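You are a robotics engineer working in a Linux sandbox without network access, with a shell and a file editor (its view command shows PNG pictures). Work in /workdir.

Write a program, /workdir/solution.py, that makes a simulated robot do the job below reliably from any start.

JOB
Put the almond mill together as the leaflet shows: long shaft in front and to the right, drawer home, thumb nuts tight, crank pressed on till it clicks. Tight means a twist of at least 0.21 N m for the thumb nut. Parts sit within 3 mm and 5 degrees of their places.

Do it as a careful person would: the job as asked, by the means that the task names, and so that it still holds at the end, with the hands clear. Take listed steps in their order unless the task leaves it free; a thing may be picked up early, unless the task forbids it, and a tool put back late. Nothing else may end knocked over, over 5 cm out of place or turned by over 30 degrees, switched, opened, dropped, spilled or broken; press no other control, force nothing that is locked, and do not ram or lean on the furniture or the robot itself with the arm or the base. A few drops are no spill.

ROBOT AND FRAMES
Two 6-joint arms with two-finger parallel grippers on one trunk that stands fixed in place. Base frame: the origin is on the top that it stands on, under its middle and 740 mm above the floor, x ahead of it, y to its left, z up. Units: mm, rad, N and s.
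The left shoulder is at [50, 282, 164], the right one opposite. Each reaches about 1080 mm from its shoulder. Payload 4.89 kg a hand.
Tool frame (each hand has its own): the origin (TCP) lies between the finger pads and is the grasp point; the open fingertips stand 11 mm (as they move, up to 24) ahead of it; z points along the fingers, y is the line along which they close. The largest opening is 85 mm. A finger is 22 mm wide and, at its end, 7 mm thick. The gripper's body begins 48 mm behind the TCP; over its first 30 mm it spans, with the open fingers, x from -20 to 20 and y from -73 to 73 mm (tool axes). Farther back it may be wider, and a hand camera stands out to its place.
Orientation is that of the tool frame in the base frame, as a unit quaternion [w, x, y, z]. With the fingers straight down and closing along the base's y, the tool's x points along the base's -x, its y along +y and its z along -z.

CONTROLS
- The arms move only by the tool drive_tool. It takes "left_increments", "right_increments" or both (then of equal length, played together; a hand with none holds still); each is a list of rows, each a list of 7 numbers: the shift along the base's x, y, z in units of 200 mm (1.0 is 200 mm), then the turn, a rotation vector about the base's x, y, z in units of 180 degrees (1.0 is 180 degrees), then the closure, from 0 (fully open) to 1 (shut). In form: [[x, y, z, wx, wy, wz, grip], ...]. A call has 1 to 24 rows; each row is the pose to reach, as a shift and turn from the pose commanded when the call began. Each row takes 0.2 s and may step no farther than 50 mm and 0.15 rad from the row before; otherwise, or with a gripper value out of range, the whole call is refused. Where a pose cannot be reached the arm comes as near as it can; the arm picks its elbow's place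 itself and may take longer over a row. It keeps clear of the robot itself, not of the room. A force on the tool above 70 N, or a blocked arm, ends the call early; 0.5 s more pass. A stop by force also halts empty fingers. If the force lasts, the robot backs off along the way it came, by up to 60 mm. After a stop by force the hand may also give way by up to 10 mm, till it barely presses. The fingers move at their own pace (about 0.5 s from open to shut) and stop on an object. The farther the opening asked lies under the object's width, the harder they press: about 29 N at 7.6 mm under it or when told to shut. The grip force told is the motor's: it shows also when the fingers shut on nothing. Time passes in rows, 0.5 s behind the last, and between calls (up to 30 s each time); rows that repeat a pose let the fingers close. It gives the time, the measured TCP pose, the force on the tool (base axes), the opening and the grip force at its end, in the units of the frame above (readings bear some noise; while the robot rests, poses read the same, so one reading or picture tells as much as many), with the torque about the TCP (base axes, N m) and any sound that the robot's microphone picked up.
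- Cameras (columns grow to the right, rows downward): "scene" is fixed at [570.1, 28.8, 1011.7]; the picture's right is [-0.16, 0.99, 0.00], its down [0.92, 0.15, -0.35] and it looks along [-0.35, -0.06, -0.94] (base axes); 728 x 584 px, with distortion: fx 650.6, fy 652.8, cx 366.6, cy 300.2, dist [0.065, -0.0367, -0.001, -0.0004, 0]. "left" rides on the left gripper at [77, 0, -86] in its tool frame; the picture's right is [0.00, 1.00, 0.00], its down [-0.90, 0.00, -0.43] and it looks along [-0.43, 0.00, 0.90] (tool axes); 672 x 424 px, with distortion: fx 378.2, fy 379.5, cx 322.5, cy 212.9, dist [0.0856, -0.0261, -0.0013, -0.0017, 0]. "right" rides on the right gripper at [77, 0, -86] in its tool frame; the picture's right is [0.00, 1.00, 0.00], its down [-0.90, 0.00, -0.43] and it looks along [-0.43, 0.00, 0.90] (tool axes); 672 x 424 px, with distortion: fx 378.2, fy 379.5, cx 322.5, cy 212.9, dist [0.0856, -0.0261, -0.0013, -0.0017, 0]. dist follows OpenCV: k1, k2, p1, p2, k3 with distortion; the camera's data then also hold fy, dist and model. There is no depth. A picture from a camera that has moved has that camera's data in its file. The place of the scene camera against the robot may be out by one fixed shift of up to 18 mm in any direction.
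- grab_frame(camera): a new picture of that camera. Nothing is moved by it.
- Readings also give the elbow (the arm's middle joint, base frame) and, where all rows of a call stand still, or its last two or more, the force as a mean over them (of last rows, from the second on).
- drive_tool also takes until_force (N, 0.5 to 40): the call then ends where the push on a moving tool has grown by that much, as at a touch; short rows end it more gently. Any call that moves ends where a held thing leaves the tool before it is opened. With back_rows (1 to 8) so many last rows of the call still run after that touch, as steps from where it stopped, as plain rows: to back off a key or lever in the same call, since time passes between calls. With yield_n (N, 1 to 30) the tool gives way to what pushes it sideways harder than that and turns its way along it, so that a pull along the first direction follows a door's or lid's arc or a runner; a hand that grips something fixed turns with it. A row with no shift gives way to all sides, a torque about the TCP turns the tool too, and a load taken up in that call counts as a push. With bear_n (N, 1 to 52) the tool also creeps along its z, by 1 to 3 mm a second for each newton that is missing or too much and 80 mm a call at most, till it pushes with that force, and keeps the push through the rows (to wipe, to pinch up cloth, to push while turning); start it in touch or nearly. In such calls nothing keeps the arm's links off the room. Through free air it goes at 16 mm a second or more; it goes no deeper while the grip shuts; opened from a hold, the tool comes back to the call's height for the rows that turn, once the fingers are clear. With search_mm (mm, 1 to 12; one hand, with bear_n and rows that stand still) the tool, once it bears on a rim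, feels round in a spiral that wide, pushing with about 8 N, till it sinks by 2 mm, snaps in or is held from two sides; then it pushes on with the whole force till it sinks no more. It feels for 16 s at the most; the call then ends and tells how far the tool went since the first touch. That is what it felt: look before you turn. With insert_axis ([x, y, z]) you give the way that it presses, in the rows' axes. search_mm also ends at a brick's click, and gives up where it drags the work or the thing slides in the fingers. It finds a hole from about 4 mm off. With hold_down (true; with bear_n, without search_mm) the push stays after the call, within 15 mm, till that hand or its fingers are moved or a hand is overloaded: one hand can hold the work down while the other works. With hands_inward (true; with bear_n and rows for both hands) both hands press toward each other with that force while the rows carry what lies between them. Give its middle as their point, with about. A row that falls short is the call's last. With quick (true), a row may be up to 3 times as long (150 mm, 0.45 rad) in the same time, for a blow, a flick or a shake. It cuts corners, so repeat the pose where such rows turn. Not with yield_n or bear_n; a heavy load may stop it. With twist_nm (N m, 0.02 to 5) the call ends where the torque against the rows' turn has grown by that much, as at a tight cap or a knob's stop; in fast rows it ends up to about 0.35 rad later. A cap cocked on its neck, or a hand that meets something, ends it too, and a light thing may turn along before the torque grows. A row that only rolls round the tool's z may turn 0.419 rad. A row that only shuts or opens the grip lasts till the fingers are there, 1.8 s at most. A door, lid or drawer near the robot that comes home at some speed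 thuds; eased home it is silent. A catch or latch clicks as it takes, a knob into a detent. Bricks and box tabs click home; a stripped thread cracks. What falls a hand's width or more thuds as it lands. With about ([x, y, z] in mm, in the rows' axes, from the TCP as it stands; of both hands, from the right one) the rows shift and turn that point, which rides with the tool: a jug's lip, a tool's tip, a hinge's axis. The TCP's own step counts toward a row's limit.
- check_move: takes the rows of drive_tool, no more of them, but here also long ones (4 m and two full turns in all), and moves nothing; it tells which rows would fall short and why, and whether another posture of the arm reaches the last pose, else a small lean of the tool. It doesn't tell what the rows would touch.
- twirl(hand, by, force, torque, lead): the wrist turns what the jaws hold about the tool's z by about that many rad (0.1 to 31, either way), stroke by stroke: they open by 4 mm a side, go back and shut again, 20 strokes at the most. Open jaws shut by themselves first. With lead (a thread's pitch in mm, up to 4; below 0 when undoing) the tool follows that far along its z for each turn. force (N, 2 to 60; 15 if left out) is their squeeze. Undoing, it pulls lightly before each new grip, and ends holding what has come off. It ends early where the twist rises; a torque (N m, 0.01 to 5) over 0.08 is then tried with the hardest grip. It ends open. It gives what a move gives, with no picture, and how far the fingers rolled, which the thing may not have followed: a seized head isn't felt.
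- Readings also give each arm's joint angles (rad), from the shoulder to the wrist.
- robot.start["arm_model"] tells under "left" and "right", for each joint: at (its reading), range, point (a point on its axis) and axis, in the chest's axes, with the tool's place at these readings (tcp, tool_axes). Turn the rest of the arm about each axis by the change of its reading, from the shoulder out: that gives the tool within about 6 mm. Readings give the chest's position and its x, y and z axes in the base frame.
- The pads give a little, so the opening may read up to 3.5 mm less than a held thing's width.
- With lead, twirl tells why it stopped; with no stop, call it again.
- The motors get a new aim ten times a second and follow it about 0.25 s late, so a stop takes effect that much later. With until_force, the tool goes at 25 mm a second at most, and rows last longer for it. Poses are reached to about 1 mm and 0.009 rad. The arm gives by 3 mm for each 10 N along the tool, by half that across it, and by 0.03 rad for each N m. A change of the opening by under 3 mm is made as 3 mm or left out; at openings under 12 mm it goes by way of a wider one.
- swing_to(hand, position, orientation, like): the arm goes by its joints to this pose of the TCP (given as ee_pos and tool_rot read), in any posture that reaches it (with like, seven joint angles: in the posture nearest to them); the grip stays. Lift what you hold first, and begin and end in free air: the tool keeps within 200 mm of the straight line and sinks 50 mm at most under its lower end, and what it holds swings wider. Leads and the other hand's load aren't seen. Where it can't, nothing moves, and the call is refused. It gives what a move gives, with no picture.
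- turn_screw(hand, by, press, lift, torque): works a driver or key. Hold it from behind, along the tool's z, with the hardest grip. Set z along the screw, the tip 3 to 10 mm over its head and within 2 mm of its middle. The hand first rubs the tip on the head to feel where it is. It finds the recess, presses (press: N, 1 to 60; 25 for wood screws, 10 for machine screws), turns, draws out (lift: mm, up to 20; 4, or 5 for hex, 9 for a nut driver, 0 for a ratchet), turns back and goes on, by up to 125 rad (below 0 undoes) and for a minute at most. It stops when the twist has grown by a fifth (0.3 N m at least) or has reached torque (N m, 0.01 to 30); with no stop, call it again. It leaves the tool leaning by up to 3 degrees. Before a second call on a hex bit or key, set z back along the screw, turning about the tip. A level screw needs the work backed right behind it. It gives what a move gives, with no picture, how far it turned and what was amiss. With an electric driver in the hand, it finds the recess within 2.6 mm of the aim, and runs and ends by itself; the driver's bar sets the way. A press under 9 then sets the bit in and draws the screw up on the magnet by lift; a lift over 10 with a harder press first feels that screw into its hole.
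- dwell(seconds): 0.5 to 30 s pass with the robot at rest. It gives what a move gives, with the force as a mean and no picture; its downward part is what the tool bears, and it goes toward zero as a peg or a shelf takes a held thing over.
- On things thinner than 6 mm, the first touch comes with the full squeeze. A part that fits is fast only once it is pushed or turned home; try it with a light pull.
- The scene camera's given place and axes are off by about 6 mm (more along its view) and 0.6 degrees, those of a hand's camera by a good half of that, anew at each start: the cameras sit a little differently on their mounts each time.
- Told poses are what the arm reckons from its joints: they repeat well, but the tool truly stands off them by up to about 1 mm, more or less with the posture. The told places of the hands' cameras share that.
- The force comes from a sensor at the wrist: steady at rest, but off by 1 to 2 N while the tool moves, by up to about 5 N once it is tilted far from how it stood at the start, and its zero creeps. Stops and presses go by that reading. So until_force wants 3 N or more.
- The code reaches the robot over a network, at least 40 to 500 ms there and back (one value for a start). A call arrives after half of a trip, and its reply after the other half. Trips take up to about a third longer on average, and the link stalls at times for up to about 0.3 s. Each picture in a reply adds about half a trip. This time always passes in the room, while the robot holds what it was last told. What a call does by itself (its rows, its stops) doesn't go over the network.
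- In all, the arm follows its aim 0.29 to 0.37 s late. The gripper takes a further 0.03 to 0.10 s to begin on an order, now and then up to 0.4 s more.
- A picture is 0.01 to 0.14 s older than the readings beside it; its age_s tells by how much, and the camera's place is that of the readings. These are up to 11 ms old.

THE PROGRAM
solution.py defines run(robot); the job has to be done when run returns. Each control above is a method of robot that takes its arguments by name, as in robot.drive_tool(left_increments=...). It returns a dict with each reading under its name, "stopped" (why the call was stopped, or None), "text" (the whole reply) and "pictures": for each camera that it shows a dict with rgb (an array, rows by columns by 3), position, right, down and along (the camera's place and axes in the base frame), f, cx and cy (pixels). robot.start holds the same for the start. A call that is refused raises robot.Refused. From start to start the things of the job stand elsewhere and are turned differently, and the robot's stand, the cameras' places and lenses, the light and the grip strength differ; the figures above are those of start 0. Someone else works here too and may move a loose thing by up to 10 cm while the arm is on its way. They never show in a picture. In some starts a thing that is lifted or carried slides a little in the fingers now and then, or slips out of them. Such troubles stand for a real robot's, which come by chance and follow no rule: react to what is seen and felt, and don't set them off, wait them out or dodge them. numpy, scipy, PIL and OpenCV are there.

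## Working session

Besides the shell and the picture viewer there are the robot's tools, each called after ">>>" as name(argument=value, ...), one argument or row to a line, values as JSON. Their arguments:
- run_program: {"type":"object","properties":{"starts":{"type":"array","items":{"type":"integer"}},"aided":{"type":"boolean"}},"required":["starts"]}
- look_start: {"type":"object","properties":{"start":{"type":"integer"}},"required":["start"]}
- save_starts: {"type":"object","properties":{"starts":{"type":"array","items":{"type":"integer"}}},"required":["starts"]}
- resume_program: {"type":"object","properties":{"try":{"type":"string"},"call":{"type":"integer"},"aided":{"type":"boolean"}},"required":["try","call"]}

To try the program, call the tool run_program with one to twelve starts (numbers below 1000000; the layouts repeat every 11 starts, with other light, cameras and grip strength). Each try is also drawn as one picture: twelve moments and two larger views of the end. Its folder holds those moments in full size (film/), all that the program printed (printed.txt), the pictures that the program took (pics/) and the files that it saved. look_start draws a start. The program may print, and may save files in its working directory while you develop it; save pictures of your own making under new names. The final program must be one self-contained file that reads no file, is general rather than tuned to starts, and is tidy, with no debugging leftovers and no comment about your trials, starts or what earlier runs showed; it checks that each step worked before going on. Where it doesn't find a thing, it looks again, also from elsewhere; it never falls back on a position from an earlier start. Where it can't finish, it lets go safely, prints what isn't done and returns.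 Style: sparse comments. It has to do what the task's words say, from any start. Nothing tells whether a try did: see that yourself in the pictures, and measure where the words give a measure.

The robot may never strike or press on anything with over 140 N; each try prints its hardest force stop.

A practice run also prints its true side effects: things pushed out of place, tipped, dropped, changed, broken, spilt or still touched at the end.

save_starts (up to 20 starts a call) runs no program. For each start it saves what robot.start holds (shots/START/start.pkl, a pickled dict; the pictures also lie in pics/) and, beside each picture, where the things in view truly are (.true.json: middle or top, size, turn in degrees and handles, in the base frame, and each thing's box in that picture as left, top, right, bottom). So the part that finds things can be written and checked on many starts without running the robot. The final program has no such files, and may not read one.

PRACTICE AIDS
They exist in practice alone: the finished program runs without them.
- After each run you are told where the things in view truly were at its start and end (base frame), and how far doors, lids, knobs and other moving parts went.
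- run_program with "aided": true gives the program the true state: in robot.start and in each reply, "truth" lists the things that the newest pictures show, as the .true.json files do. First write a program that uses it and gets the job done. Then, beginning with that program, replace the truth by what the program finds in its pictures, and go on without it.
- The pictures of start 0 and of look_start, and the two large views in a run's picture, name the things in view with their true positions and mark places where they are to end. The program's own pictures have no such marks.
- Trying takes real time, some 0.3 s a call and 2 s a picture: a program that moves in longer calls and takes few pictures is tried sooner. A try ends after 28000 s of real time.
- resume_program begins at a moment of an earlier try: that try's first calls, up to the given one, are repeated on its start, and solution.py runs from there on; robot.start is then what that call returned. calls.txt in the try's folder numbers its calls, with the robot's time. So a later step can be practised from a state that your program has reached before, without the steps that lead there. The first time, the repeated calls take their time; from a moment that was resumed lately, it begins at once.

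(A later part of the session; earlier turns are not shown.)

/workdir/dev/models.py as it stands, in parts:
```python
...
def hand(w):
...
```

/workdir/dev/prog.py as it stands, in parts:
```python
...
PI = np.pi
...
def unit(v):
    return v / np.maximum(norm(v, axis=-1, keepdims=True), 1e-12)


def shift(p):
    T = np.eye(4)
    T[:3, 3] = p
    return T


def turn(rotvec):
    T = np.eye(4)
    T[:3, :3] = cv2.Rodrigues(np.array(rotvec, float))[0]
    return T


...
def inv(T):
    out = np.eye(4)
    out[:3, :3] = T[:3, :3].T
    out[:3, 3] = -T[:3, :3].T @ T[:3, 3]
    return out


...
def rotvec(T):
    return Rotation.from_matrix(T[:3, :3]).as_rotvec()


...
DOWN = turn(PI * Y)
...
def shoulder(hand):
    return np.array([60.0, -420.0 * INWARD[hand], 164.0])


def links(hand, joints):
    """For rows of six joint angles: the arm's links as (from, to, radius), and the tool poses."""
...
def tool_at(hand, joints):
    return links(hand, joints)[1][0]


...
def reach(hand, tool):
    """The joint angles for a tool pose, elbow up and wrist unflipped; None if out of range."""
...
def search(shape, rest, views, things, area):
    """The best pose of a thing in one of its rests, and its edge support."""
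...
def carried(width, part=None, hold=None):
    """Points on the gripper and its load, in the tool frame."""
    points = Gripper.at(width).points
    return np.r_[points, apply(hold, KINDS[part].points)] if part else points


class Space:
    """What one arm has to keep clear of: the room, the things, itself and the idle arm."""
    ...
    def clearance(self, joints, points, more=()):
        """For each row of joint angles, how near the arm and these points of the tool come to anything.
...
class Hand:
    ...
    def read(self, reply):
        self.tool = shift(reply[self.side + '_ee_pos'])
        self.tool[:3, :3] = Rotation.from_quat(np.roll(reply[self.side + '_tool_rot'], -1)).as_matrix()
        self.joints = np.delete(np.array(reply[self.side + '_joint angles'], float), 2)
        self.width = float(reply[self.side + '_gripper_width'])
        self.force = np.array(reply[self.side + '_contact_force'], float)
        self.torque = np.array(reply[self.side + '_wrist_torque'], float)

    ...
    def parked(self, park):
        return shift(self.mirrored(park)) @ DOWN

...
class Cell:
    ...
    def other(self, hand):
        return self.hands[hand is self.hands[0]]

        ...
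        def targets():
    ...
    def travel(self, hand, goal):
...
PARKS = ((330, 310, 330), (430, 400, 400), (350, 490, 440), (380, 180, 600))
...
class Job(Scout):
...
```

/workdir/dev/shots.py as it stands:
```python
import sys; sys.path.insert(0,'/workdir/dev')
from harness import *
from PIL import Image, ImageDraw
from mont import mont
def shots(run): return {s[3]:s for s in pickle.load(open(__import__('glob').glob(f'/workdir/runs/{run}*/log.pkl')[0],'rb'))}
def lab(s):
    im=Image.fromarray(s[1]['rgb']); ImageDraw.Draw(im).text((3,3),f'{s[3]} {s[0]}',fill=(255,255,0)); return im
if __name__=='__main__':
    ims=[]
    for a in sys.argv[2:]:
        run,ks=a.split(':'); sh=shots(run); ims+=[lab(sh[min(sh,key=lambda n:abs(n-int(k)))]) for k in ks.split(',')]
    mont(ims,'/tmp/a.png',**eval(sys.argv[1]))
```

```bash
cd /workdir && cat src/d_vision.py; cat dev/harness.py dev/build.py dev/ed.py; cat solution.py
```

```text
# ---------------------------------------------------------------- vision

CELL = 3.0
AREA = ((-60, 420), (-400, 400))
ALIKE = {stuff: group for group in (('red',), ('wood', 'brass'), ('steel', 'stone', 'black', 'paper')) for stuff in group}


def ramp(value, low, high):
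    return np.clip((value - low) / (high - low), 0, 1)


def lookup(image, pixels, how=cv2.INTER_LINEAR, border=cv2.BORDER_CONSTANT):
    pixels = pixels.astype(np.float32)
    return cv2.remap(image, pixels[..., 0], pixels[..., 1], how, borderMode=border)


class View:
    """One picture, its camera, and the parts of the robot that may block it."""

    def __init__(self, picture, blockers, mount=np.eye(4)):
        self.rgb = np.asarray(picture['rgb'])
        self.focal = np.array([picture['f'], picture.get('fy', picture['f'])])
        self.centre = np.array([picture['cx'], picture['cy']])
        self.lens = np.array(picture.get('dist', np.zeros(5)), float)
        self.told = frame(picture['position'], picture['right'], picture['down'], picture['along'])
        self.camera = self.told @ mount
        self.blockers = [(s, pose) for s, pose in blockers if s.distance(apply(inv(pose), self.told[None, :3, 3]))[0] > 10]
        self.smooth = cv2.GaussianBlur(self.rgb.astype(np.float32), (0, 0), 0.7)
        g = np.log(self.smooth + 20)
        self.tones = np.dstack([g.mean(2), 2 * (g[..., 0] - g[..., 2]), 2 * (g[..., 0] - g[..., 1])])
        self.stuff = None

    def pixel(self, points):
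        """Pixels of points given in the camera's frame."""
        xy = np.clip(points[..., :2] / np.maximum(points[..., 2:], 1), -2, 2)
        x, y = xy[..., 0], xy[..., 1]
        r = np.minimum(x * x + y * y, 2)
        k1, k2, p1, p2, k3 = self.lens
        d = 1 + r * (k1 + r * (k2 + r * k3))
        bent = [x * d + 2 * p1 * x * y + p2 * (r + 2 * x * x), y * d + p1 * (r + 2 * y * y) + 2 * p2 * x * y]
        return np.stack(bent, -1) * self.focal + self.centre

    def project(self, points):
        return self.pixel(apply(inv(self.camera), points))

    def inside(self, pixels):
        return np.all((pixels > 3) & (pixels < np.array(self.rgb.shape[1::-1]) - 4), axis=-1)

    def cover(self, things, stuffs=None):
        """A mask of the pixels that these things cover, or their solids of some stuffs."""
        mask = np.zeros(self.rgb.shape[:2], np.uint8)
        for shape, pose in things:
            corners = apply(inv(self.camera) @ pose, shape.corners)
            pixels, first = self.pixel(corners).round().astype(np.int32), 0
            for solid in shape.solids:
                own = slice(first, first + len(solid.corners))
                ahead, first = pixels[own][corners[own, 2] > 15], own.stop
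                if len(ahead) > 2 and (stuffs is None or solid.stuff in stuffs):
                    cv2.fillConvexPoly(mask, cv2.convexHull(ahead), 1)
        return mask

    def unblocked(self, things):
        return 1 - cv2.dilate(self.cover(self.blockers + things), np.ones((3, 3), np.uint8)).astype(np.float32)

    def stuffs(self):
        """How much each pixel looks like each material, judged against the colour of the table."""
        if self.stuff is None:
            g = np.log(self.smooth + 6)
            spots = self.project(np.array(list(product(range(-20, 360, 8), range(-400, 400, 8), [0])), float))
            u, v = spots[self.inside(spots)].astype(int).T
            table = g[v, u][self.unblocked([])[v, u] > 0]
            table = table if len(table) > 20 else g.reshape(-1, 3)
            blue = table[:, 2] - table[:, 0]
            g = g - np.median(table[blue >= np.percentile(blue, 65)], axis=0)
            light, warm, yellow = g.mean(2), g[..., 0] - g[..., 2], g[..., 1] - g[..., 2]
            grain = np.sqrt(cv2.GaussianBlur((light - cv2.GaussianBlur(light, (0, 0), 2)) ** 2, (0, 0), 2.5))
            red = ramp(warm - 2 * np.maximum(yellow, 0.12), 0.05, 0.25)
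            grey = ramp(warm, 0.04, 0.12) * ramp(warm, 0.5, 0.35)
            self.stuff = {'red': red,
                          'wood': ramp(yellow, 0.24, 0.36) * ramp(yellow, 0.95, 0.7) * (1 - red),
                          'brass': ramp(yellow, 0.55, 0.8),
                          'steel': grey * ramp(light, -1.3, -0.8),
                          'stone': grey * ramp(grain, 0.03, 0.055),
                          'black': ramp(warm, 0.5, 0.35) * ramp(light, -0.45, -0.8),
                          'paper': ramp(warm, 0.1, 0.2) * ramp(yellow, 0.35, 0.25) * ramp(light, -0.7, -0.3)}
        return self.stuff

    def edges_near(self, pixels, normals, span):
        """Offset along each normal, and strength, of the likeliest edge within span pixels."""
        steps = np.arange(-span - 1, span + 1.01, 0.5)
        line = pixels[:, None] + steps[:, None] * normals[:, None]
        along = normals[:, None, ::-1] * (1, -1)
        profile = np.mean([lookup(self.tones, line + k * along, cv2.INTER_CUBIC, cv2.BORDER_REPLICATE)
                           for k in (-1.5, 0, 1.5)], axis=0)
        slope = norm(profile[:, 2:] - profile[:, :-2], axis=2)
        before, here, after, steps = slope[:, :-2], slope[:, 1:-1], slope[:, 2:], steps[2:-2]
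        peak = (here >= before) & (here > after)
        best = np.arange(len(pixels)), np.argmax(peak * np.sqrt(here) * np.exp(-(steps / span) ** 2), axis=1)
        fine = 0.25 * (before - after)[best] / np.minimum((before - 2 * here + after)[best], -1e-6)
        return (steps[best[1]] + fine) * peak[best], (here * peak)[best]

    def snap(self, pixels, normals, weight, span):
        """The shift of up to span pixels that lays an outline best on the picture's edges."""
        shifts = np.array(list(product(np.arange(-span, span + 1), repeat=2)))
        some = slice(None, None, len(pixels) // 150 + 1)
        spots, normals = pixels[some, None] + shifts, normals[some, None]
        slope = norm(lookup(self.tones, spots + normals) - lookup(self.tones, spots - normals), axis=2)
        score = weight[some] @ (slope / (slope + 0.15))
        return shifts[np.argmax(score * np.exp(-0.1 * (shifts ** 2).sum(1) / span ** 2))]

    def shows(self, shape, pose, things):
        match = self.match(shape, self.camera, pose, self.blockers + things, 2)
        return match is not None and len(match[0]) > 24

    def match(self, shape, camera, pose, others, span):
        """Pairs the visible outline of a shape with edges: points, normals, pixels found, weights."""
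        eye = apply(inv(pose), camera[:3, 3])
        points, along = shape.outline(eye)
        seen = inv(camera) @ pose
        keep = self.inside(self.pixel(apply(seen, points))) & (apply(seen, points)[:, 2] > 20)
        points, along = points[keep], along[keep]
        keep = ~shape.hides(eye, points)
        for other, where in others:
            T = inv(where) @ pose
            keep[keep] = ~other.hides(apply(T, eye), apply(T, points[keep]), slack=-1.0)
        points, along = points[keep], along[keep]
        if len(points) < 8:
            return None
        pixels = self.pixel(apply(seen, points))
        tangents = self.pixel(apply(seen, points + 0.1 * along)) - pixels
        normals = unit(tangents)[:, ::-1] * (-1, 1)
        length = norm(tangents, axis=1)
        weight = ramp(length, 0, 0.5 * length.max())
        if span > 4:
            pixels = pixels + self.snap(pixels, normals, weight, span)
        offset, strength = self.edges_near(pixels, normals, min(span, 4))
        return points, normals, pixels + offset[:, None] * normals, weight * ramp(strength, 0.015, 0.1)


def align(sights, spread, spans=(9, 5, 3, 2), start=None):
    """Fits parameters x, each within about its spread of 0, so that shapes lie on the pictures' edges.

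    A sight is (view, shape, poses, others), where poses(x) gives the poses of camera and shape.
    Returns x and, for each sight, how many outline points are in view and how many lie on an edge.
    """
    spread = np.array(spread, float)
    x = np.zeros(len(spread)) if start is None else np.array(start, float)
    for span in spans:
        found = [view.match(shape, *poses(x), others, span) for view, shape, poses, others in sights]
        if not any(found):
            return x, np.zeros((len(sights), 2))

        def misses(x):
            out = []
            for (view, _, poses, _), m in zip(sights, found):
                if m:
                    camera, pose = poses(x)
                    out.append(((view.pixel(apply(inv(camera) @ pose, m[0])) - m[2]) * m[1]).sum(1))
            return np.concatenate(out)

        weight = np.concatenate([m[3] * min(1, 80 / len(m[3])) for m in found if m])
        miss = misses(x)
        slope = np.array([(misses(x + 1e-3 * step) - miss) * 1e3 for step in np.diag(spread)]).T
        change = np.zeros(len(x))
        for _ in range(10):
            w = weight / (1 + ((miss + slope @ change) / (0.25 * span)) ** 2)
            change = -np.linalg.solve(slope.T @ (slope * w[:, None]) + np.eye(len(x)), slope.T @ (w * miss) + x / spread)
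        x = x + change * spread
    close = np.abs(miss + slope @ change) < 1.0
    counts, at = [], 0
    for m in found:
        n = len(m[3]) if m else 0
        counts.append((n, (close[at:at + n] * ramp(m[3], 0, 0.4)).sum() if m else 0))
        at += n
    return x, np.array(counts, float)


SLACK = 0.6
RESTING, TUMBLED = (15, 15, 0.01, 1e-4, 1e-4, 0.3), (6, 6, 6, 0.3, 0.3, 0.3)


def fit(shape, guess, views, things, spread=RESTING, spans=(9, 5, 3, 2), axes=np.eye(4), slack=0.0):
    """Refines a pose, with its spread given along the axes of some frame; each camera may be off by some slack.

    Returns the pose and the share of its visible outline that lies on edges.
    """
    about = axes.copy()
    about[:3, 3] = apply(guess, shape.middle)
    rest = inv(about) @ guess

    def poses(k):
        return lambda x: (views[k].camera @ shift((*x[6 + 2 * k:8 + 2 * k], 0) if slack else 0), about @ nudge(x) @ rest)

    sights = [(view, shape, poses(k), view.blockers + things) for k, view in enumerate(views)]
    x, counts = align(sights, np.r_[spread, [slack] * (2 * len(views) if slack else 0)], spans)
    return about @ nudge(x) @ rest, counts[:, 1].sum() / (counts[:, 0].sum() + 8)


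def colour_search(rest, views, things, area, count):
    """The likeliest poses of a thing in one of its rests by its colours alone, with their scores."""
    extent = norm(rest.around, axis=1).max()
    cell = CELL * (3 if extent > 200 else 1)
    pad = int(extent / cell) + 3
    xs, ys = (np.arange(low - pad * cell, high + pad * cell, cell) for low, high in area)
    grid = np.stack(np.meshgrid(xs, ys, [0], indexing='ij'), -1)[:, :, 0]
    masks = [v.unblocked(things) for v in views]
    stacks = [np.dstack([m * v.stuffs()[s] for s in rest.faces] + [m]) for v, m in zip(views, masks)]
    planes = {}

    def plane(height):
        level = round(height / (2 * cell))
        if level not in planes:
            total = sum(lookup(s, v.project(grid + level * 2 * cell * Z)) for v, s in zip(views, stacks))
            planes[level] = np.moveaxis(total[..., :-1] / (total[..., -1:] + 0.3), -1, 0).copy()
        return planes[level]

    def mean(points, channel, yaw):
        total = 0
        for x, y, z in apply(turn(yaw * Z), points):
            i, j = pad + round(x / cell), pad + round(y / cell)
            total = total + plane(z)[channel, i:i + len(xs) - 2 * pad, j:j + len(ys) - 2 * pad]
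        return total / len(points)

    def rate(yaw):
        main, *others = (mean(points, channel, yaw) for channel, points in enumerate(rest.faces.values()))
        return (main - 0.6 * mean(rest.around, 0, yaw)) * (0.4 + 0.6 * others[0] if others else 1)

    angles = np.arange(0, max(rest.period - 0.01, 0.01), PI / 24)
    score = np.array([rate(yaw) for yaw in angles])
    peaks = np.argwhere((score == maximum_filter(score, 5, mode=('wrap', 'nearest', 'nearest'))) & (score > 0.1))
    peaks = sorted(map(tuple, peaks), key=lambda p: -score[p])[:count]
    return [(shift((xs[pad + i], ys[pad + j], 0)) @ turn(angles[k] * Z) @ rest.pose, score[k, i, j]) for k, i, j in peaks]


def search(shape, rest, views, things, area):
    """The best pose of a thing in one of its rests, and its edge support."""
    best, support, score = None, 0, 0
    for guess, colour in colour_search(rest, views, things, area, 5):
        if colour > max(0.7 * score, 0.2):
            pose, share = fit(shape, guess, views, things, slack=SLACK)
            if colour * share > score * support:
                best, support, score = pose, share, colour
    return best, support


class Silhouettes:
    """Lays a thing's silhouette on the pixels that have its colours and belong to no known thing."""

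    def __init__(self, kind, views, things):
        self.shape, self.views, self.things, self.gains = kind.shape, views, things, []
        for view in views:
            like = [view.stuffs()[stuff] * (1 - view.cover(things, ALIKE[stuff])) for stuff in kind.rests[0].faces]
            gain = 2 * np.max(like, axis=0) - 1
            self.gains.append(view.unblocked([]) * np.where(gain < 0, 0.3 + 0.7 * view.unblocked(things), 1) * gain)

    def gain(self, pose):
        return sum(gain[view.cover([(self.shape, pose)]) > 0].sum() for view, gain in zip(self.views, self.gains))

    def centred(self, middle, rotation):
        return shift(middle) @ rotation @ shift(-self.shape.middle)

    def climb(self, pose, sizes, freedoms=range(6)):
        best = self.gain(pose)
        for size, k, sign in product(sizes, freedoms, (1, -1)):
            step = sign * size * np.eye(6)[k] * np.repeat((self.shape.radius / 2, 1), 3)
            while True:
                trial = self.centred(apply(pose, self.shape.middle) + step[:3], turn(step[3:]) @ turn(rotvec(pose)))
                if (score := self.gain(trial)) <= best:
                    break
                pose, best = trial, score
        return pose

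    def best(self, poses, count):
        return sorted(poses, key=lambda pose: -self.gain(pose))[:count]

    def middles(self, area, count):
        """The places, on the table or on other things, where the colours stand out most."""
        cell = self.shape.radius / 5
        grid = np.stack(np.meshgrid(*(np.arange(low, high, cell) for low, high in (*area, (cell, 230))), indexing='ij'), -1)
        total = sum(lookup(gain, view.project(grid.reshape(len(grid), -1, 3))) for view, gain in zip(self.views, self.gains))
        total = np.maximum(total.reshape(grid.shape[:3]), 0) ** 2
        total = gaussian_filter(total, 1.3) - gaussian_filter(total, 5)
        peaks = (total == maximum_filter(total, 5)) & (total > 0.05)
        places = grid[peaks][np.argsort(-total[peaks])]
        return places[np.abs(above(places, self.things)) < self.shape.radius][:count]


def search_mill(views):
    """The mill is too tall and hollow for a view from above, so it is found by its silhouette."""
    kind, level = KINDS['mill'], (0, 1, 5)
    shades = Silhouettes(kind, views, [])
    rough = [shades.climb(shades.centred(apply(pose, kind.shape.middle), yaw), (0.17,), level)
             for pose, _ in colour_search(kind.rests[0], views, [], AREA, 1) for yaw in yaws(12)]
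    fits = [fit(kind.shape, shades.climb(pose, (0.1, 0.05, 0.025), level), views, []) for pose in shades.best(rough, 3)]
    return max(fits, key=lambda f: f[1], default=(None, 0))


def search_fallen(kind, views, things, area, guesses):
    """The best pose of a thing that may lie any way up and on other things, and its edge support."""
    found = [search(kind.shape, rest, views, things, area) for rest in kind.rests]
    if max(support for _, support in found) < 0.75:
        shades = Silhouettes(kind, views, things)
        ways = [yaw @ turn(tilt * axis) for yaw in yaws(12) for axis in (X, Y) for tilt in np.arange(-2, 3) * PI / 4]
        poses = [shades.centred(middle, way) for middle in shades.middles(area, 3) for way in ways]
        for count, sizes in ((30, (0.3,)), (12, (0.2, 0.1))):
            poses = [shades.climb(pose, sizes) for pose in shades.best(poses, count)]
        for guess in poses + guesses + [pose for pose, _ in found if pose is not None]:
            pose, support = fit(kind.shape, guess, views, things, TUMBLED, (9, 5, 4, 3, 2, 2), slack=SLACK)
            if -4 < above(apply(pose, kind.points), things).min() < 8 and shades.gain(pose) > 0:
                found.append((pose, 0.85 * support))
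    return max(found, key=lambda f: f[1])


def search_leaflet(mill, views):
    """The leaflet stands behind the mill and faces the same way."""
    area = [(c - 200, c + 200) for c in apply(mill, 280 * Y)[:2]]
    found = colour_search(KINDS['leaflet'].rests[0], views, [(KINDS['mill'].shape, mill)], area, 20)
    return next((pose for pose, score in found if score > 0.4 and gap(pose, mill)[1] < 0.5), None)


def long_shaft(roller, views, things):
    """The support for a long shaft at the right end of a roller."""
    if above(apply(roller, LONG_END.corners), things).min() < -3:
        return 0
    return fit(LONG_END, roller, views, things, (1.5, 1.5, 0.7, 1e-4, 1e-4, 0.03), (4, 3, 2), slack=SLACK)[1]


def calibrate(views, tool, mill):
    """A hand camera's true mount and the mill's pose, from pictures of the mill; tool is the pose at the last one."""
    def poses(view):
        return lambda x: (view.told @ nudge(x[:6]), mill @ nudge(x[6:]))

    sights = [(view, KINDS['mill'].shape, poses(view), view.blockers) for view in views]
    spread = (2.5, 2.5, 5, 0.006, 0.006, 0.006, 10, 10, 0.1, 1e-4, 1e-4, 0.1)
    x = align(sights, spread, (20, 12, 8, 6, 4, 3, 2, 2))[0]
    mount, last = nudge(x[:6]), views[-1]
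    offset = align([(last, OPEN_PADS, lambda d: (last.told @ shift(d) @ mount, tool), [])], (1, 1, 1), (8, 5, 3, 2))[0]
    return shift(offset) @ mount, mill @ nudge(x[6:])


import sys,pickle,os; sys.path.insert(0,'/workdir/dev')
import numpy as np
np.set_printoptions(precision=2,suppress=True,linewidth=170,legacy='1.25')
import prog
from prog import *
class Spy:
    """counts calls, keeps pictures"""
    def __init__(s,robot,n=0): s.r=robot; s.n=n; s.start=robot.start; s.Refused=robot.Refused; s.last=robot.start; s.shots=[]; s.keys=set(robot.start)|{'stopped','text','pictures','fingers rolled','strokes'}
    def __getattr__(s,k):
        f=getattr(s.r,k)
        def g(**a):
            s.n+=1; r=f(**a)
            if k=='grab_frame': s.shots.append((a['camera'],r['pictures'][a['camera']],{k:v for k,v in s.last.items() if k!='pictures'},s.n))
            elif 'left_ee_pos' in r: s.last=r
            if r.get('stopped') and 'as much as was asked' not in r['stopped']: prog.log(f'  [{s.n}] {k} stopped:',r['stopped'])
            extra={x:r[x] for x in r if x not in s.keys and 'mean' not in x and 'allow' not in x and 'stopped in row' not in x}
            if extra and k!='grab_frame': prog.log(f'  [{s.n}] extra',extra)
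            return r
        return g
LOG=[]
def quiet(job):
    def log(*w):
        t=f'{job.robot.n:4d} '+' '.join(str(x) for x in w); LOG.append(t); open('log.txt','a').write(t+'\n')
    prog.log=log
def save(job,tag):
    pickle.dump(dict(n=job.robot.n,extra={k:v for k,v in job.__dict__.items() if k in('poses','unseen','done','bench','origin','seated')},hands=[h.__dict__ for h in job.hands]),open(f'state_{tag}.pkl','wb')); prog.log('== state',tag,'call',job.robot.n,'t',job.robot.last.get('time_s'))
def load(robot,run,tag):
    import glob
    d=pickle.load(open(glob.glob(f'/workdir/runs/{run}*/state_{tag}.pkl')[0],'rb'))
    job=Job(Spy(robot,d['n'])); job.__dict__.update(d['extra'])
    for h,x in zip(job.hands,d['hands']): h.__dict__.update(x)
    job.note(robot.start); return job
def finish(job): pickle.dump(job.robot.shots,open('log.pkl','wb'))

def steps(job,names):
    quiet(job)
    try:
        for name in names:
            job.install(name); save(job,name.replace(' ','_'))
    finally: finish(job)
def start_no():
    return int(os.getcwd().split('start')[-1].split('_')[0])

def full(robot,drop=(),late=False,run=None):
    import traceback
    spy=Spy(robot); box=[]
    init=Job.__init__; inst=Job.install; surv=Job.survey
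    def i(self,r): init(self,r); box.append(self); quiet(self)
    def ins(self,name): inst(self,name); save(self,name.replace(' ','_'))
    def sv(self): surv(self); save(self,'survey')
    Job.__init__,Job.install,Job.survey=i,ins,sv
    def pr(*a): print(*a); prog.log('PRINT',*a)
    prog.print=pr
    rng=np.random.default_rng(start_no()); todo=list(drop); drv=Job.drive
    def drive(self,hand,poses,**o):
        if hand.part in todo and sys._getframe(1).f_code.co_name=='travel' and sys._getframe(2).f_code.co_name=='seat':
            todo.remove(hand.part); k=max(2,int(len(poses)*(rng.uniform(.75,1) if late else rng.uniform(.1,1))))
            prog.log('INJECT',hand.part,k,len(poses)); name=hand.part
            drv(self,hand,poses[:k-1]); hand.part=None; hand.closure=max(0,1-(hand.width+25)/85); drv(self,hand,[poses[k-1]]*3)
            hand.part=name; hand.closure=1.0; return drv(self,hand,[hand.tool])
        return drv(self,hand,poses,**o)
    Job.drive=drive
    try: (run or prog.run)(spy)
    finally: finish(box[0])
import glob,sys
src=''.join(open(f).read() for f in sorted(glob.glob('/workdir/src/*.py')))
open('/workdir/dev/prog.py','w').write(src.rstrip('\n')+'\n')
def sub(p,pairs):
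    p='/workdir/src/'+p; s=open(p).read()
    for a,b in pairs:
        if isinstance(a,tuple):
            i=s.index(a[0]); j=s.index(a[1],i) if a[1] else len(s); s=s[:i]+b+s[j:]
        else:
            assert s.count(a)==1,(p,a,s.count(a)); s=s.replace(a,b)
    open(p,'w').write(s)
import sys; sys.path.insert(0,'/workdir/dev')
from harness import full
def run(robot):
    full(robot,['hopper','first nut','second nut','crank','lid'])
```

```bash
cd /workdir && cp solution.py dev/driver_inject.py && cat > dev/final.py <<'EOF'
"""builds the clean solution from src (without log calls) -> given path"""
import ast,glob,sys,re
src=''.join(open(f).read() for f in sorted(glob.glob('/workdir/src/*.py')))
tree=ast.parse(src); kill=set()
for n in ast.walk(tree):
    if isinstance(n,ast.Expr) and isinstance(n.value,ast.Call) and getattr(n.value.func,'id','')=='log': kill|=set(range(n.lineno,n.end_lineno+1))
    if isinstance(n,ast.FunctionDef) and n.name=='log': kill|=set(range(n.lineno,n.end_lineno+3))
out='\n'.join(l for i,l in enumerate(src.split('\n'),1) if i not in kill).rstrip('\n')+'\n'
tree=ast.parse(out)
assert not re.search(r'(?<![.\w])log\(',out)
# unused names
defined={}
for n in tree.body:
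    if isinstance(n,(ast.FunctionDef,ast.ClassDef)):
        defined[n.name]=n.lineno
        if isinstance(n,ast.ClassDef):
            for m in n.body:
                if isinstance(m,ast.FunctionDef): defined[m.name]=m.lineno
    elif isinstance(n,ast.Assign):
        for t in ast.walk(n.targets[0]):
            if isinstance(t,ast.Name): defined[t.id]=n.lineno
    elif isinstance(n,(ast.Import,ast.ImportFrom)):
        for a in n.names: defined[a.asname or a.name]=n.lineno
for k,l in defined.items():
    if len(re.findall(r'\b'+re.escape(k)+r'\b',out))<2 and k not in('run',): print('unused',k,l)
for f in ast.walk(tree):
    if isinstance(f,ast.FunctionDef):
        st={x.id for x in ast.walk(f) if isinstance(x,ast.Name) and isinstance(x.ctx,ast.Store)}|{a.arg for a in f.args.args}
        ld={x.id for x in ast.walk(f) if isinstance(x,ast.Name) and isinstance(x.ctx,ast.Load)}
        u=st-ld-{'_','self','cls'}
        if u: print('unused local',f.name,u)
print(len(out.split('\n')),'lines, longest',max(map(len,out.split('\n'))))
open(sys.argv[1],'w').write(out)
EOF
python3 dev/final.py solution.py
```

```text
unused local seat {'attempt'}
unused local push_drawer {'short'}
1790 lines, longest 140
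```

>>> run_program(
  starts=[33],
)

```text
start 33: the program ran to its end; ended at 732 s after 393 calls; force stops 0; side effects: none; picture: runs/029_start33/film.png
truly, at the start (base frame, mm): flour drawer middle [267.0, -94.0, 21.0], turned 100.0 degrees; short shaft roller middle [34.0, 247.0, 30.0], turned 153.0 degrees; long shaft roller middle [119.0, 228.0, 30.0], turned 167.0 degrees; mill hopper middle [61.0, -168.0, 28.0], turned 105.0 degrees; hopper lid middle [314.0, -273.0, 17.0], turned 142.0 degrees; thumb nut middle [320.0, 62.0, 9.0], turned 126.0 degrees; thumb nut middle [285.0, 195.0, 9.0], turned 103.0 degrees; mill crank middle [259.0, 302.0, 9.0], turned -179.0 degrees
truly, at the end (base frame, mm): flour drawer middle [145.0, 39.0, 29.0], turned 91.0 degrees; short shaft roller middle [113.0, 40.0, 98.0], turned 0.0 degrees; long shaft roller middle [158.0, 62.0, 98.0], turned 0.0 degrees; mill hopper middle [135.0, 40.0, 153.0], turned 90.0 degrees; hopper lid middle [135.0, 40.0, 191.0], turned 90.0 degrees; thumb nut middle [135.0, 108.0, 137.0], turned -166.0 degrees; thumb nut middle [135.0, -28.0, 137.0], turned 166.0 degrees; mill crank middle [157.0, 159.0, 68.0], turned -180.0 degrees; roller rest middle [71.0, 227.0, 7.0], turned 62.0 degrees
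The almond mill is together.
```

```bash
cd /workdir && grep -n "" runs/028_start1/log.txt | sed -n '/state hopper/,$p' | cut -c1-260 | head -70; grep -n "" runs/028_start1/calls.txt | sed -n '150,175p' | cut -c1-200
```

```text
73: 144 == state hopper call 144 t 362.4
74: 144 plan first nut right [330. 310. 330.] room 5.0 lean 0 0
75: 149 glance first nut 41.6 [ 3.35 -0.14 -0.85] 0.0 0.45
76: 153 glance first nut 28.0 [-0.32  0.45 -0.06] 0.0 0.55
77: 154   [154] drive_tool stopped: stopped in row 3 (right hand): the held thing left the tool; the commanded pose is now the measured one
78: 154 PRINT Trying again: the first nut slipped out of the hand.
79: 160 spot first nut [ 46.26 -83.93  17.59] 3 (array([ 59.32, -85.91,   8.3 ]), 180, -0.0) 0.6
80: 166 spot first nut [ 59.32 -85.91   8.3 ] 3 (array([ 57.4 , -86.73,  10.72]), 42, -0.0) 0.69
81: 166 plan first nut right [330. 310. 330.] room 5.0 lean 11 45
82: 169 glance first nut 41.3 [-0.46  1.53 -1.07] 5.2 0.51
83: 173 glance first nut 27.6 [-0.53  0.18  0.  ] 2.2 0.57
84: 174 INJECT first nut 25 27
85: 176   [176] extra {'heard': 'thud'}
86: 177 PRINT Trying again: the first nut slipped out of the hand.
87: 185 spot first nut [214.54  77.77 167.76] 3 (array([35.03, 54.69, 13.8 ]), 90, -0.0) 0.66
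88: 193 spot first nut [35.03 54.69 13.8 ] 3 (array([30.3 , 53.64,  8.3 ]), 0, -0.0) 0.78
89: 193 plan first nut right [380. 180. 600.] room 2.8 lean 30 ('spot', array([  65., -150.]), 0)
90: 197 glance first nut 41.3 [ 1.88 -0.48  0.39] 0.0 0.49
91: 201 glance first nut 27.3 [-0.28  0.09 -0.03] 0.0 0.5
92: 202   [202] extra {'right hand out of reach, approached as far as the arm can': "row 2 (row 2: the arm would meet the robot's body; short by 3.0 mm and 0.0 rad)"}
93: 203   [203] extra {'right hand out of reach, approached as far as the arm can': "row 1 (row 1: the arm would meet the robot's body; short by 13.0 mm and 0.0 rad)"}
94: 203 PRINT Trying again: the right arm was held up: None.
95: 204   [204] extra {'right hand out of reach, approached as far as the arm can': "row 1 (row 1: the arm would meet the robot's body; short by 16.0 mm and 0.0 rad)"}
96: 204 PRINT Trying again: the right arm was held up: None.
97: 205   [205] extra {'right hand out of reach, approached as far as the arm can': "row 1 (row 1: the arm would meet the robot's body; short by 16.0 mm and 0.0 rad)"}
98: 205 PRINT Trying again: the right arm was held up: None.
99: 206   [206] extra {'right hand out of reach, approached as far as the arm can': "row 1 (row 1: the arm would meet the robot's body; short by 16.0 mm and 0.0 rad)"}
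100: 206 PRINT Trying again: the right arm was held up: None.
101: 207   [207] extra {'right hand out of reach, approached as far as the arm can': "row 1 (row 1: the arm would meet the robot's body; short by 16.0 mm and 0.0 rad)"}
102: 207 PRINT Trying again: the right arm was held up: None.
103: 208   [208] extra {'right hand out of reach, approached as far as the arm can': "row 1 (row 1: the arm would meet the robot's body; short by 16.0 mm and 0.0 rad)"}
104: 208 PRINT Trying again: the right arm was held up: None.
105: 209   [209] extra {'right hand out of reach, approached as far as the arm can': "row 1 (row 1: the arm would meet the robot's body; short by 16.0 mm and 0.0 rad)"}
106: 209 PRINT Trying again: the right arm was held up: None.
107: 210   [210] extra {'right hand out of reach, approached as far as the arm can': "row 1 (row 1: the arm would meet the robot's body; short by 16.0 mm and 0.0 rad)"}
108: 210 PRINT Trying again: the right arm was held up: None.
109: 211   [211] extra {'right hand out of reach, approached as far as the arm can': "row 1 (row 1: the arm would meet the robot's body; short by 16.0 mm and 0.0 rad)"}
110: 211 PRINT Trying again: the right arm was held up: None.
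111: 212   [212] extra {'right hand out of reach, approached as far as the arm can': "row 1 (row 1: the arm would meet the robot's body; short by 16.0 mm and 0.0 rad)"}
112: 212 PRINT Trying again: the right arm was held up: None.
113: 212 PRINT Stopped: the first nut could not be put in.
114: 213   [213] extra {'right hand out of reach, approached as far as the arm can': "row 1 (row 1: the arm would meet the robot's body; short by 16.0 mm and 0.0 rad)"}
115: 213 PRINT While leaving: the right arm was held up: None.
116: 215   [215] drive_tool stopped: stopped in row 14 (right hand): the held thing left the tool; the commanded pose is now the measured one
117: 215   [215] extra {'heard': 'thud'}
118: 215 PRINT While leaving: the first nut slipped out of the hand.
119: 215 PRINT Not done: first nut, second nut, crank, lid.
150:150 379.9 s drive_tool
151:151 383.9 s drive_tool
152:152 385.6 s drive_tool
153:153 385.7 s grab_frame
154:154 387.2 s drive_tool
155:155 393.1 s drive_tool
156:156 393.1 s grab_frame
157:157 398.0 s drive_tool
158:158 398.1 s grab_frame
159:159 402.5 s drive_tool
160:160 402.6 s grab_frame
161:161 412.2 s drive_tool
162:162 412.3 s grab_frame
163:163 416.3 s drive_tool
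164:164 416.4 s grab_frame
165:165 420.8 s drive_tool
166:166 420.9 s grab_frame
167:167 430.6 s drive_tool
168:168 432.1 s drive_tool
169:169 432.2 s grab_frame
170:170 433.4 s drive_tool
171:171 437.1 s drive_tool
172:172 438.2 s drive_tool
173:173 438.3 s grab_frame
174:174 439.7 s drive_tool
175:175 461.3 s drive_tool
```

```bash
cd /workdir && grep -l "out of reach" runs/*/log.txt; grep -h "out of reach" runs/*/log.txt | cut -c1-220 | sed 's/^ *[0-9]* *\[[0-9]*\]//' | sort | uniq -c | sort -rn | head; cat dev/replay.py; ls dev
```

```text
runs/025_start0/log.txt
runs/026_start27/log.txt
runs/026_start28/log.txt
runs/028_start1/log.txt
runs/028_start6/log.txt
     10  extra {'right hand out of reach, approached as far as the arm can': "row 1 (row 1: the arm would meet the robot's body; short by 16.0 mm and 0.0 rad)"}
      1  extra {'right hand out of reach, approached as far as the arm can': "row 2 (row 2: the arm would meet the robot's body; short by 8.0 mm and 0.0 rad)"}
      1  extra {'right hand out of reach, approached as far as the arm can': "row 2 (row 2: the arm would meet the robot's body; short by 3.0 mm and 0.0 rad)"}
      1  extra {'right hand out of reach, approached as far as the arm can': "row 1 (row 1: the arm would meet the robot's body; short by 4.0 mm and 0.0 rad)"}
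      1  extra {'right hand out of reach, approached as far as the arm can': "row 1 (row 1: the arm would meet the robot's body; short by 13.0 mm and 0.0 rad)"}
      1  extra {'left hand out of reach, approached as far as the arm can': "row 15 (row 15: the arm would meet the robot's body; short by 6.0 mm and 0.0 rad)"}
      1  extra {'left hand out of reach, approached as far as the arm can': "row 14 (row 14: the arm would meet the robot's body; short by 6.0 mm and 0.0 rad)"}
import sys; sys.path.insert(0,'/workdir/dev')
from shots import *
def state(run,tag,n):
    import glob
    d=pickle.load(open(glob.glob(f'/workdir/runs/{run}*/state_{tag}.pkl')[0],'rb')); sh=shots(run)
    class R: pass
    r=R(); r.start=sh[n][2]; job=Job(r); job.__dict__.update(d['extra'])
    for h,x in zip(job.hands,d['hands']): h.mount=x['mount']
    return job,sh
def view_of(job,s):
    job.note(s[2]); hand=next((h for h in job.hands if h.side==s[0]),None)
    return View(s[1],POST+[p for h in job.hands for p in h.body(h is hand)],hand.mount if hand else np.eye(4))
def nearest(job,hand,q,pts,but=()):
    arm,T=links(hand.side,q); out=[]; named=[(n,KINDS[n].shape,p) for n,p in job.poses.items() if n not in but]+[(f'post{i}',*p) for i,p in enumerate(POST)]+[('kerb',*k) for k in KERBS]
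    for k,l in enumerate(arm[3:],3):
        b,r=link_balls([l]); out+=[((s.distance(apply(inv(p),b[0]))-r).min(),f'link{k}',n) for n,s,p in named]
    P=apply(T[0],pts)
    for n,s,p in named:
        D=s.distance(apply(inv(p),P)); out.append((D.min(),f'tool{pts[D.argmin()].round()}',n))
    w,wr=link_balls(arm[6:])
    out+=[(link_distance(l,P[None]).min()-22,'tool',f'own{k}') for k,l in enumerate(arm[:6])]+[((link_distance(l,w)-wr).min()-33,'wrist',f'own{k}') for k,l in enumerate(arm[:3])]
    return [(round(float(d),1),a,b) for d,a,b in sorted(out)[:3]]
__pycache__
build.py
bundle.py
data.py
driver_inject.py
ed.py
exp1.py
exp_crank.py
exp_drop.py
final.py
harness.py
kin.py
mills.pkl
mock.py
models.py
mont.py
plan_all.py
plan_crank.py
plan_rand.py
prog.py
replay.py
shape.py
shots.py
t_detect.py
t_fallen.py
t_rests.py
trouble.py
util.py
```

```bash
cd /workdir && grep -B3 -A3 "out of reach" runs/025_start0/log.txt runs/026_start27/log.txt runs/026_start28/log.txt runs/028_start6/log.txt | cut -c1-230; ls runs/028_start1/film/
```

```text
runs/025_start0/log.txt- 394 == state second_nut call 394 t 743.0
runs/025_start0/log.txt- 394 plan crank left [ 330. -310.  330.] room 5.0 tilt 0 30
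runs/025_start0/log.txt- 397 close look crank [-0.02 -0.63 -0.12] 0.4 0.76
runs/025_start0/log.txt: 399   [399] extra {'left hand out of reach, approached as far as the arm can': "row 15 (row 15: the arm would meet the robot's body; short by 6.0 mm and 0.0 rad)"}
runs/025_start0/log.txt- 404 search crank (array([290.71, 271.6 ,   9.  ]), 92) 0.59 0.42
runs/025_start0/log.txt- 404 plan crank left [ 330. -310.  330.] room 5.0 tilt 10 40
runs/025_start0/log.txt- 406 close look crank [ 0.07 -1.37 -0.33] 1.2 0.64
--
runs/026_start27/log.txt- 575 == state second_nut call 575 t 895.5
runs/026_start27/log.txt- 575 plan crank left [ 380. -180.  600.] room 3.8 tilt 40 5
runs/026_start27/log.txt- 580 close look crank [ 0.42  1.33 -0.47] 0.3 0.72
runs/026_start27/log.txt: 582   [582] extra {'left hand out of reach, approached as far as the arm can': "row 14 (row 14: the arm would meet the robot's body; short by 6.0 mm and 0.0 rad)"}
runs/026_start27/log.txt- 582 PRINT Trying again: the hand did not get round the crank.
runs/026_start27/log.txt- 589 search crank (array([  43.23, -277.38,    9.  ]), -83) 0.58 0.85
runs/026_start27/log.txt- 589 plan crank right [330. 310. 330.] room 4.9 tilt 30 spot
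--
runs/026_start28/log.txt- 401 plan crank right [330. 310. 330.] room 2.6 tilt 40 5
runs/026_start28/log.txt- 405 close look crank [2.8  1.7  0.12] 0.1 0.71
runs/026_start28/log.txt- 409 grip 5.6 [-0.3 -0.5  2.9] [ 0.23 -1.07 -0.24] 1.0 0.52
runs/026_start28/log.txt: 410   [410] extra {'right hand out of reach, approached as far as the arm can': "row 2 (row 2: the arm would meet the robot's body; short by 8.0 mm and 0.0 rad)"}
runs/026_start28/log.txt- 412   held (array([0.22, 0.21, 0.6 ]), array([-0.14,  0.89, -0.07]), 0.5) (array([0.24, 0.27, 0.67]), array([-0.16,  0.97, -0.13]), 0.52)
runs/026_start28/log.txt- 412   mill [ 1.1   1.14 -0.05] 0.55
runs/026_start28/log.txt- 412   base [-0.33 -0.07  0.08] [ 0.   -0.    0.11] 0.55
--
runs/028_start6/log.txt- 432 plan crank right [330. 310. 330.] room 2.5 lean 40 5
runs/028_start6/log.txt- 435 glance crank 19.2 [0.67 1.73 0.74] 0.2 0.82
runs/028_start6/log.txt- 439 glance crank 5.6 [ 0.76 -0.24 -0.08] 0.1 0.6
runs/028_start6/log.txt: 440   [440] extra {'right hand out of reach, approached as far as the arm can': "row 1 (row 1: the arm would meet the robot's body; short by 4.0 mm and 0.0 rad)"}
runs/028_start6/log.txt- 440 INJECT crank 3 9
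runs/028_start6/log.txt- 443 PRINT Trying again: the crank slipped out of the hand.
runs/028_start6/log.txt- 449 spot crank [ 127.53 -222.61   19.5 ] 3 (array([ 103.93, -235.28,    9.  ]), 0, -0.0) 0.84
00_0s.png
01_24s.png
02_54s.png
03_96s.png
04_132s.png
05_161s.png
06_207s.png
07_243s.png
08_312s.png
09_402s.png
10_488s.png
11_599s.png
```

View /workdir/runs/028_start1/film.png

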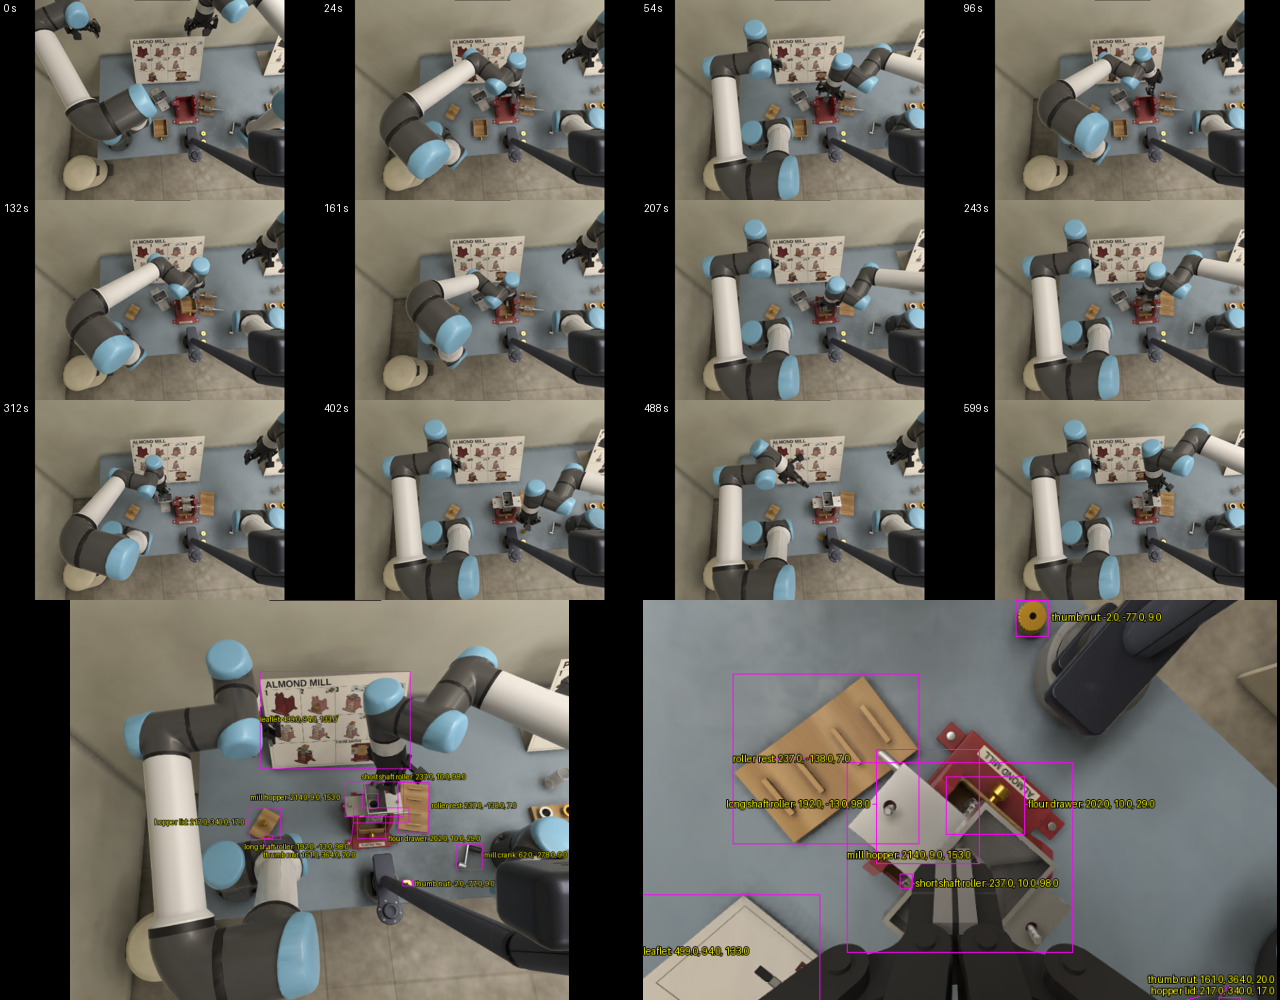

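```bash
cd /workdir && cp solution.py dev/solution_safe.py && python3 dev/build.py && cat > solution.py <<'EOF'
import sys; sys.path.insert(0,'/workdir/dev')
from harness import *
def rows(hand,poses):
    return [[*((p[:3,3]-hand.tool[:3,3])/200).tolist(),*(rotvec(p@inv(hand.tool))/PI).tolist(),hand.closure] for p in poses]
def run(robot):
    job=Job(robot); h=job.hands[1]
    q=np.array([1.27,.46,1.82,1.77,1.45,.2]); T=tool_at('right',q); print(T)
    way=links('right',np.linspace(h.joints,reach('right',shift((150,-100,250))@DOWN),4))[1]
    for poses in ([way[-1]],[*way[1:],shift((0,0,60))@T,shift((0,0,30))@T,T],[shift((-60,0,300))@DOWN],[shift((-60,0,300))@DOWN,h.tool], [shift((-60,-200,300))@DOWN,shift((-60,200,300))@DOWN]):
        r=robot.check_move(right_increments=rows(h,poses)); print({k:v for k,v in r.items() if k!='pictures'}); print()
EOF
```

```text
(no output)
```

>>> run_program(
  starts=[1],
)

```text
start 1: the program ran to its end; ended at 0 s after 5 calls; force stops 0; side effects: none; picture: runs/030_start1/film.png
truly, at the start (base frame, mm): flour drawer middle [88.0, 171.0, 21.0], turned -90.0 degrees; short shaft roller middle [278.0, -147.0, 30.0], turned -10.0 degrees; long shaft roller middle [191.0, -152.0, 30.0], turned 4.0 degrees; mill hopper middle [290.0, 158.0, 28.0], turned -155.0 degrees; thumb nut middle [-2.0, -77.0, 9.0], turned -88.0 degrees; thumb nut middle [47.0, -84.0, 9.0], turned -101.0 degrees; mill crank middle [62.0, -278.0, 9.0], turned -21.0 degrees; leaflet middle [499.0, 94.0, 133.0], turned -91.0 degrees
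truly, at the end (base frame, mm): flour drawer middle [88.0, 171.0, 21.0], turned -90.0 degrees; short shaft roller middle [278.0, -147.0, 30.0], turned -10.0 degrees; long shaft roller middle [191.0, -152.0, 30.0], turned 4.0 degrees; mill hopper middle [290.0, 158.0, 28.0], turned -155.0 degrees; thumb nut middle [-2.0, -77.0, 9.0], turned -88.0 degrees; thumb nut middle [47.0, -84.0, 9.0], turned -101.0 degrees; mill crank middle [62.0, -278.0, 9.0], turned -21.0 degrees; leaflet middle [499.0, 94.0, 133.0], turned -91.0 degrees
[[-0.44 -0.86 -0.26 39.31]
 [-0.75  0.51 -0.43 64.02]
 [ 0.5   0.01 -0.87 31.06]
 [ 0.    0.    0.    1.  ]]
{'stopped': None, 'text': 'every row is in reach', 'every row is in reach': ''}

{'stopped': None, 'text': 'every row is in reach', 'every row is in reach': ''}

{'stopped': None, 'text': "right hand would fall short: row 1 (row 1: the arm would meet the robot's body; short by 103.0 mm and 0.0 rad; no clear posture reaches the last pose from here)", 'right hand would fall short': "row 1 (row 1: the arm would meet the robot's body; short by 103.0 mm and 0.0 rad; no clear posture reaches the last pose from here)"}

{'stopped': None, 'text': "right hand would fall short: row 1, 2 (row 1: the arm would meet the robot's body; short by 103.0 mm and 0.0 rad; another posture of the arm reaches the last pose)", 'right hand would fall short': "row 1, 2 (row 1: the arm would meet the robot's body; short by 103.0 mm and 0.0 rad; another posture of the arm reaches the last pose)"}

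{'stopped': None, 'text': "right hand would fall short: row 2 (row 2: the arm would meet the robot's body; short by 295.0 mm and 0.0 rad; no clear posture reaches the last pose from here; it does with the tool turned by [0.367, 0.367, 0.0] rad about the base axes)", 'right hand would fall short': "row 2 (row 2: the arm would meet the robot's body; short by 295.0 mm and 0.0 rad; no clear posture reaches the last pose from here; it does with the tool turned by [0.367, 0.367, 0.0] rad about the base axes)"}
```

```bash
cd /workdir && cat > solution.py <<'EOF'
import sys,re; sys.path.insert(0,'/workdir/dev')
from harness import *
def rows(hand,poses):
    return [[*((p[:3,3]-hand.tool[:3,3])/200).tolist(),*(rotvec(p@inv(hand.tool))/PI).tolist(),hand.closure] for p in poses]
def run(robot):
    job=Job(robot); job.unseen=[]; rng=np.random.default_rng(1); out=[]
    for h in job.hands: job.travel(h,h.parked(PARKS[1]))
    for n in range(6000):
        if len(out)>=900: break
        h=job.hands[n%2]; sp=Space(h.side,[],job.other(h).joints); pts=carried(85)
        mode=rng.choice(3,p=(.45,.45,.1))
        if mode==0: c=np.array([rng.uniform(-30,60),0,rng.uniform(20,250)])
        elif mode==1: c=shoulder(h.side)*(1,1,0)+(0,0,rng.uniform(20,150))
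        else: c=job.other(h).tool[:3,3]
        a=rng.uniform(0,2*PI); d=unit(np.array([np.cos(a),np.sin(a),rng.uniform(-.2,.6)]))
        b=rng.uniform(0,2*PI); R=turn(rng.uniform(0,1.1)*np.array([np.cos(b),np.sin(b),0]))@turn(rng.uniform(0,2*PI)*Z)@DOWN
        A=shift(c+d*rng.uniform(150,330))@R; B=shift(c+rng.normal(size=3)*(40,40,10))@R
        qa=reach(h.side,A)
        if qa is None or sp.clearance(qa,pts)[0]<12: continue
        way=np.linspace(h.joints,qa,12)[1:]
        if sp.clearance(way,pts).min()<5: continue
        poses=list(links(h.side,way)[1])+[B]
        try: r=robot.check_move(**{h.side+'_increments':rows(h,poses)})
        except robot.Refused as e: continue
        out.append((h.side,poses[-2],B,r['text'],job.other(h).joints))
    pickle.dump(out,open('probe.pkl','wb')); print(len(out),n)
EOF
```

```text
(no output)
```

>>> run_program(
  starts=[1],
)

```text
start 1: the program ran to its end; ended at 107 s after 834 calls; force stops 0; side effects: none; picture: runs/031_start1/film.png
truly, at the start (base frame, mm): flour drawer middle [88.0, 171.0, 21.0], turned -90.0 degrees; short shaft roller middle [278.0, -147.0, 30.0], turned -10.0 degrees; long shaft roller middle [191.0, -152.0, 30.0], turned 4.0 degrees; mill hopper middle [290.0, 158.0, 28.0], turned -155.0 degrees; thumb nut middle [-2.0, -77.0, 9.0], turned -88.0 degrees; thumb nut middle [47.0, -84.0, 9.0], turned -101.0 degrees; mill crank middle [62.0, -278.0, 9.0], turned -21.0 degrees; leaflet middle [499.0, 94.0, 133.0], turned -91.0 degrees
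truly, at the end (base frame, mm): flour drawer middle [88.0, 171.0, 21.0], turned -90.0 degrees; short shaft roller middle [278.0, -147.0, 30.0], turned -10.0 degrees; long shaft roller middle [191.0, -152.0, 30.0], turned 4.0 degrees; mill hopper middle [290.0, 158.0, 28.0], turned -155.0 degrees; hopper lid middle [216.0, 338.0, 17.0], turned -122.0 degrees; thumb nut middle [-2.0, -77.0, 9.0], turned -88.0 degrees; thumb nut middle [47.0, -84.0, 9.0], turned -101.0 degrees; mill crank middle [62.0, -278.0, 9.0], turned -21.0 degrees; gun barrel middle [280.0, -580.0, 45.0], turned -90.0 degrees; leaflet middle [499.0, 94.0, 133.0], turned -91.0 degrees
832 5999
```

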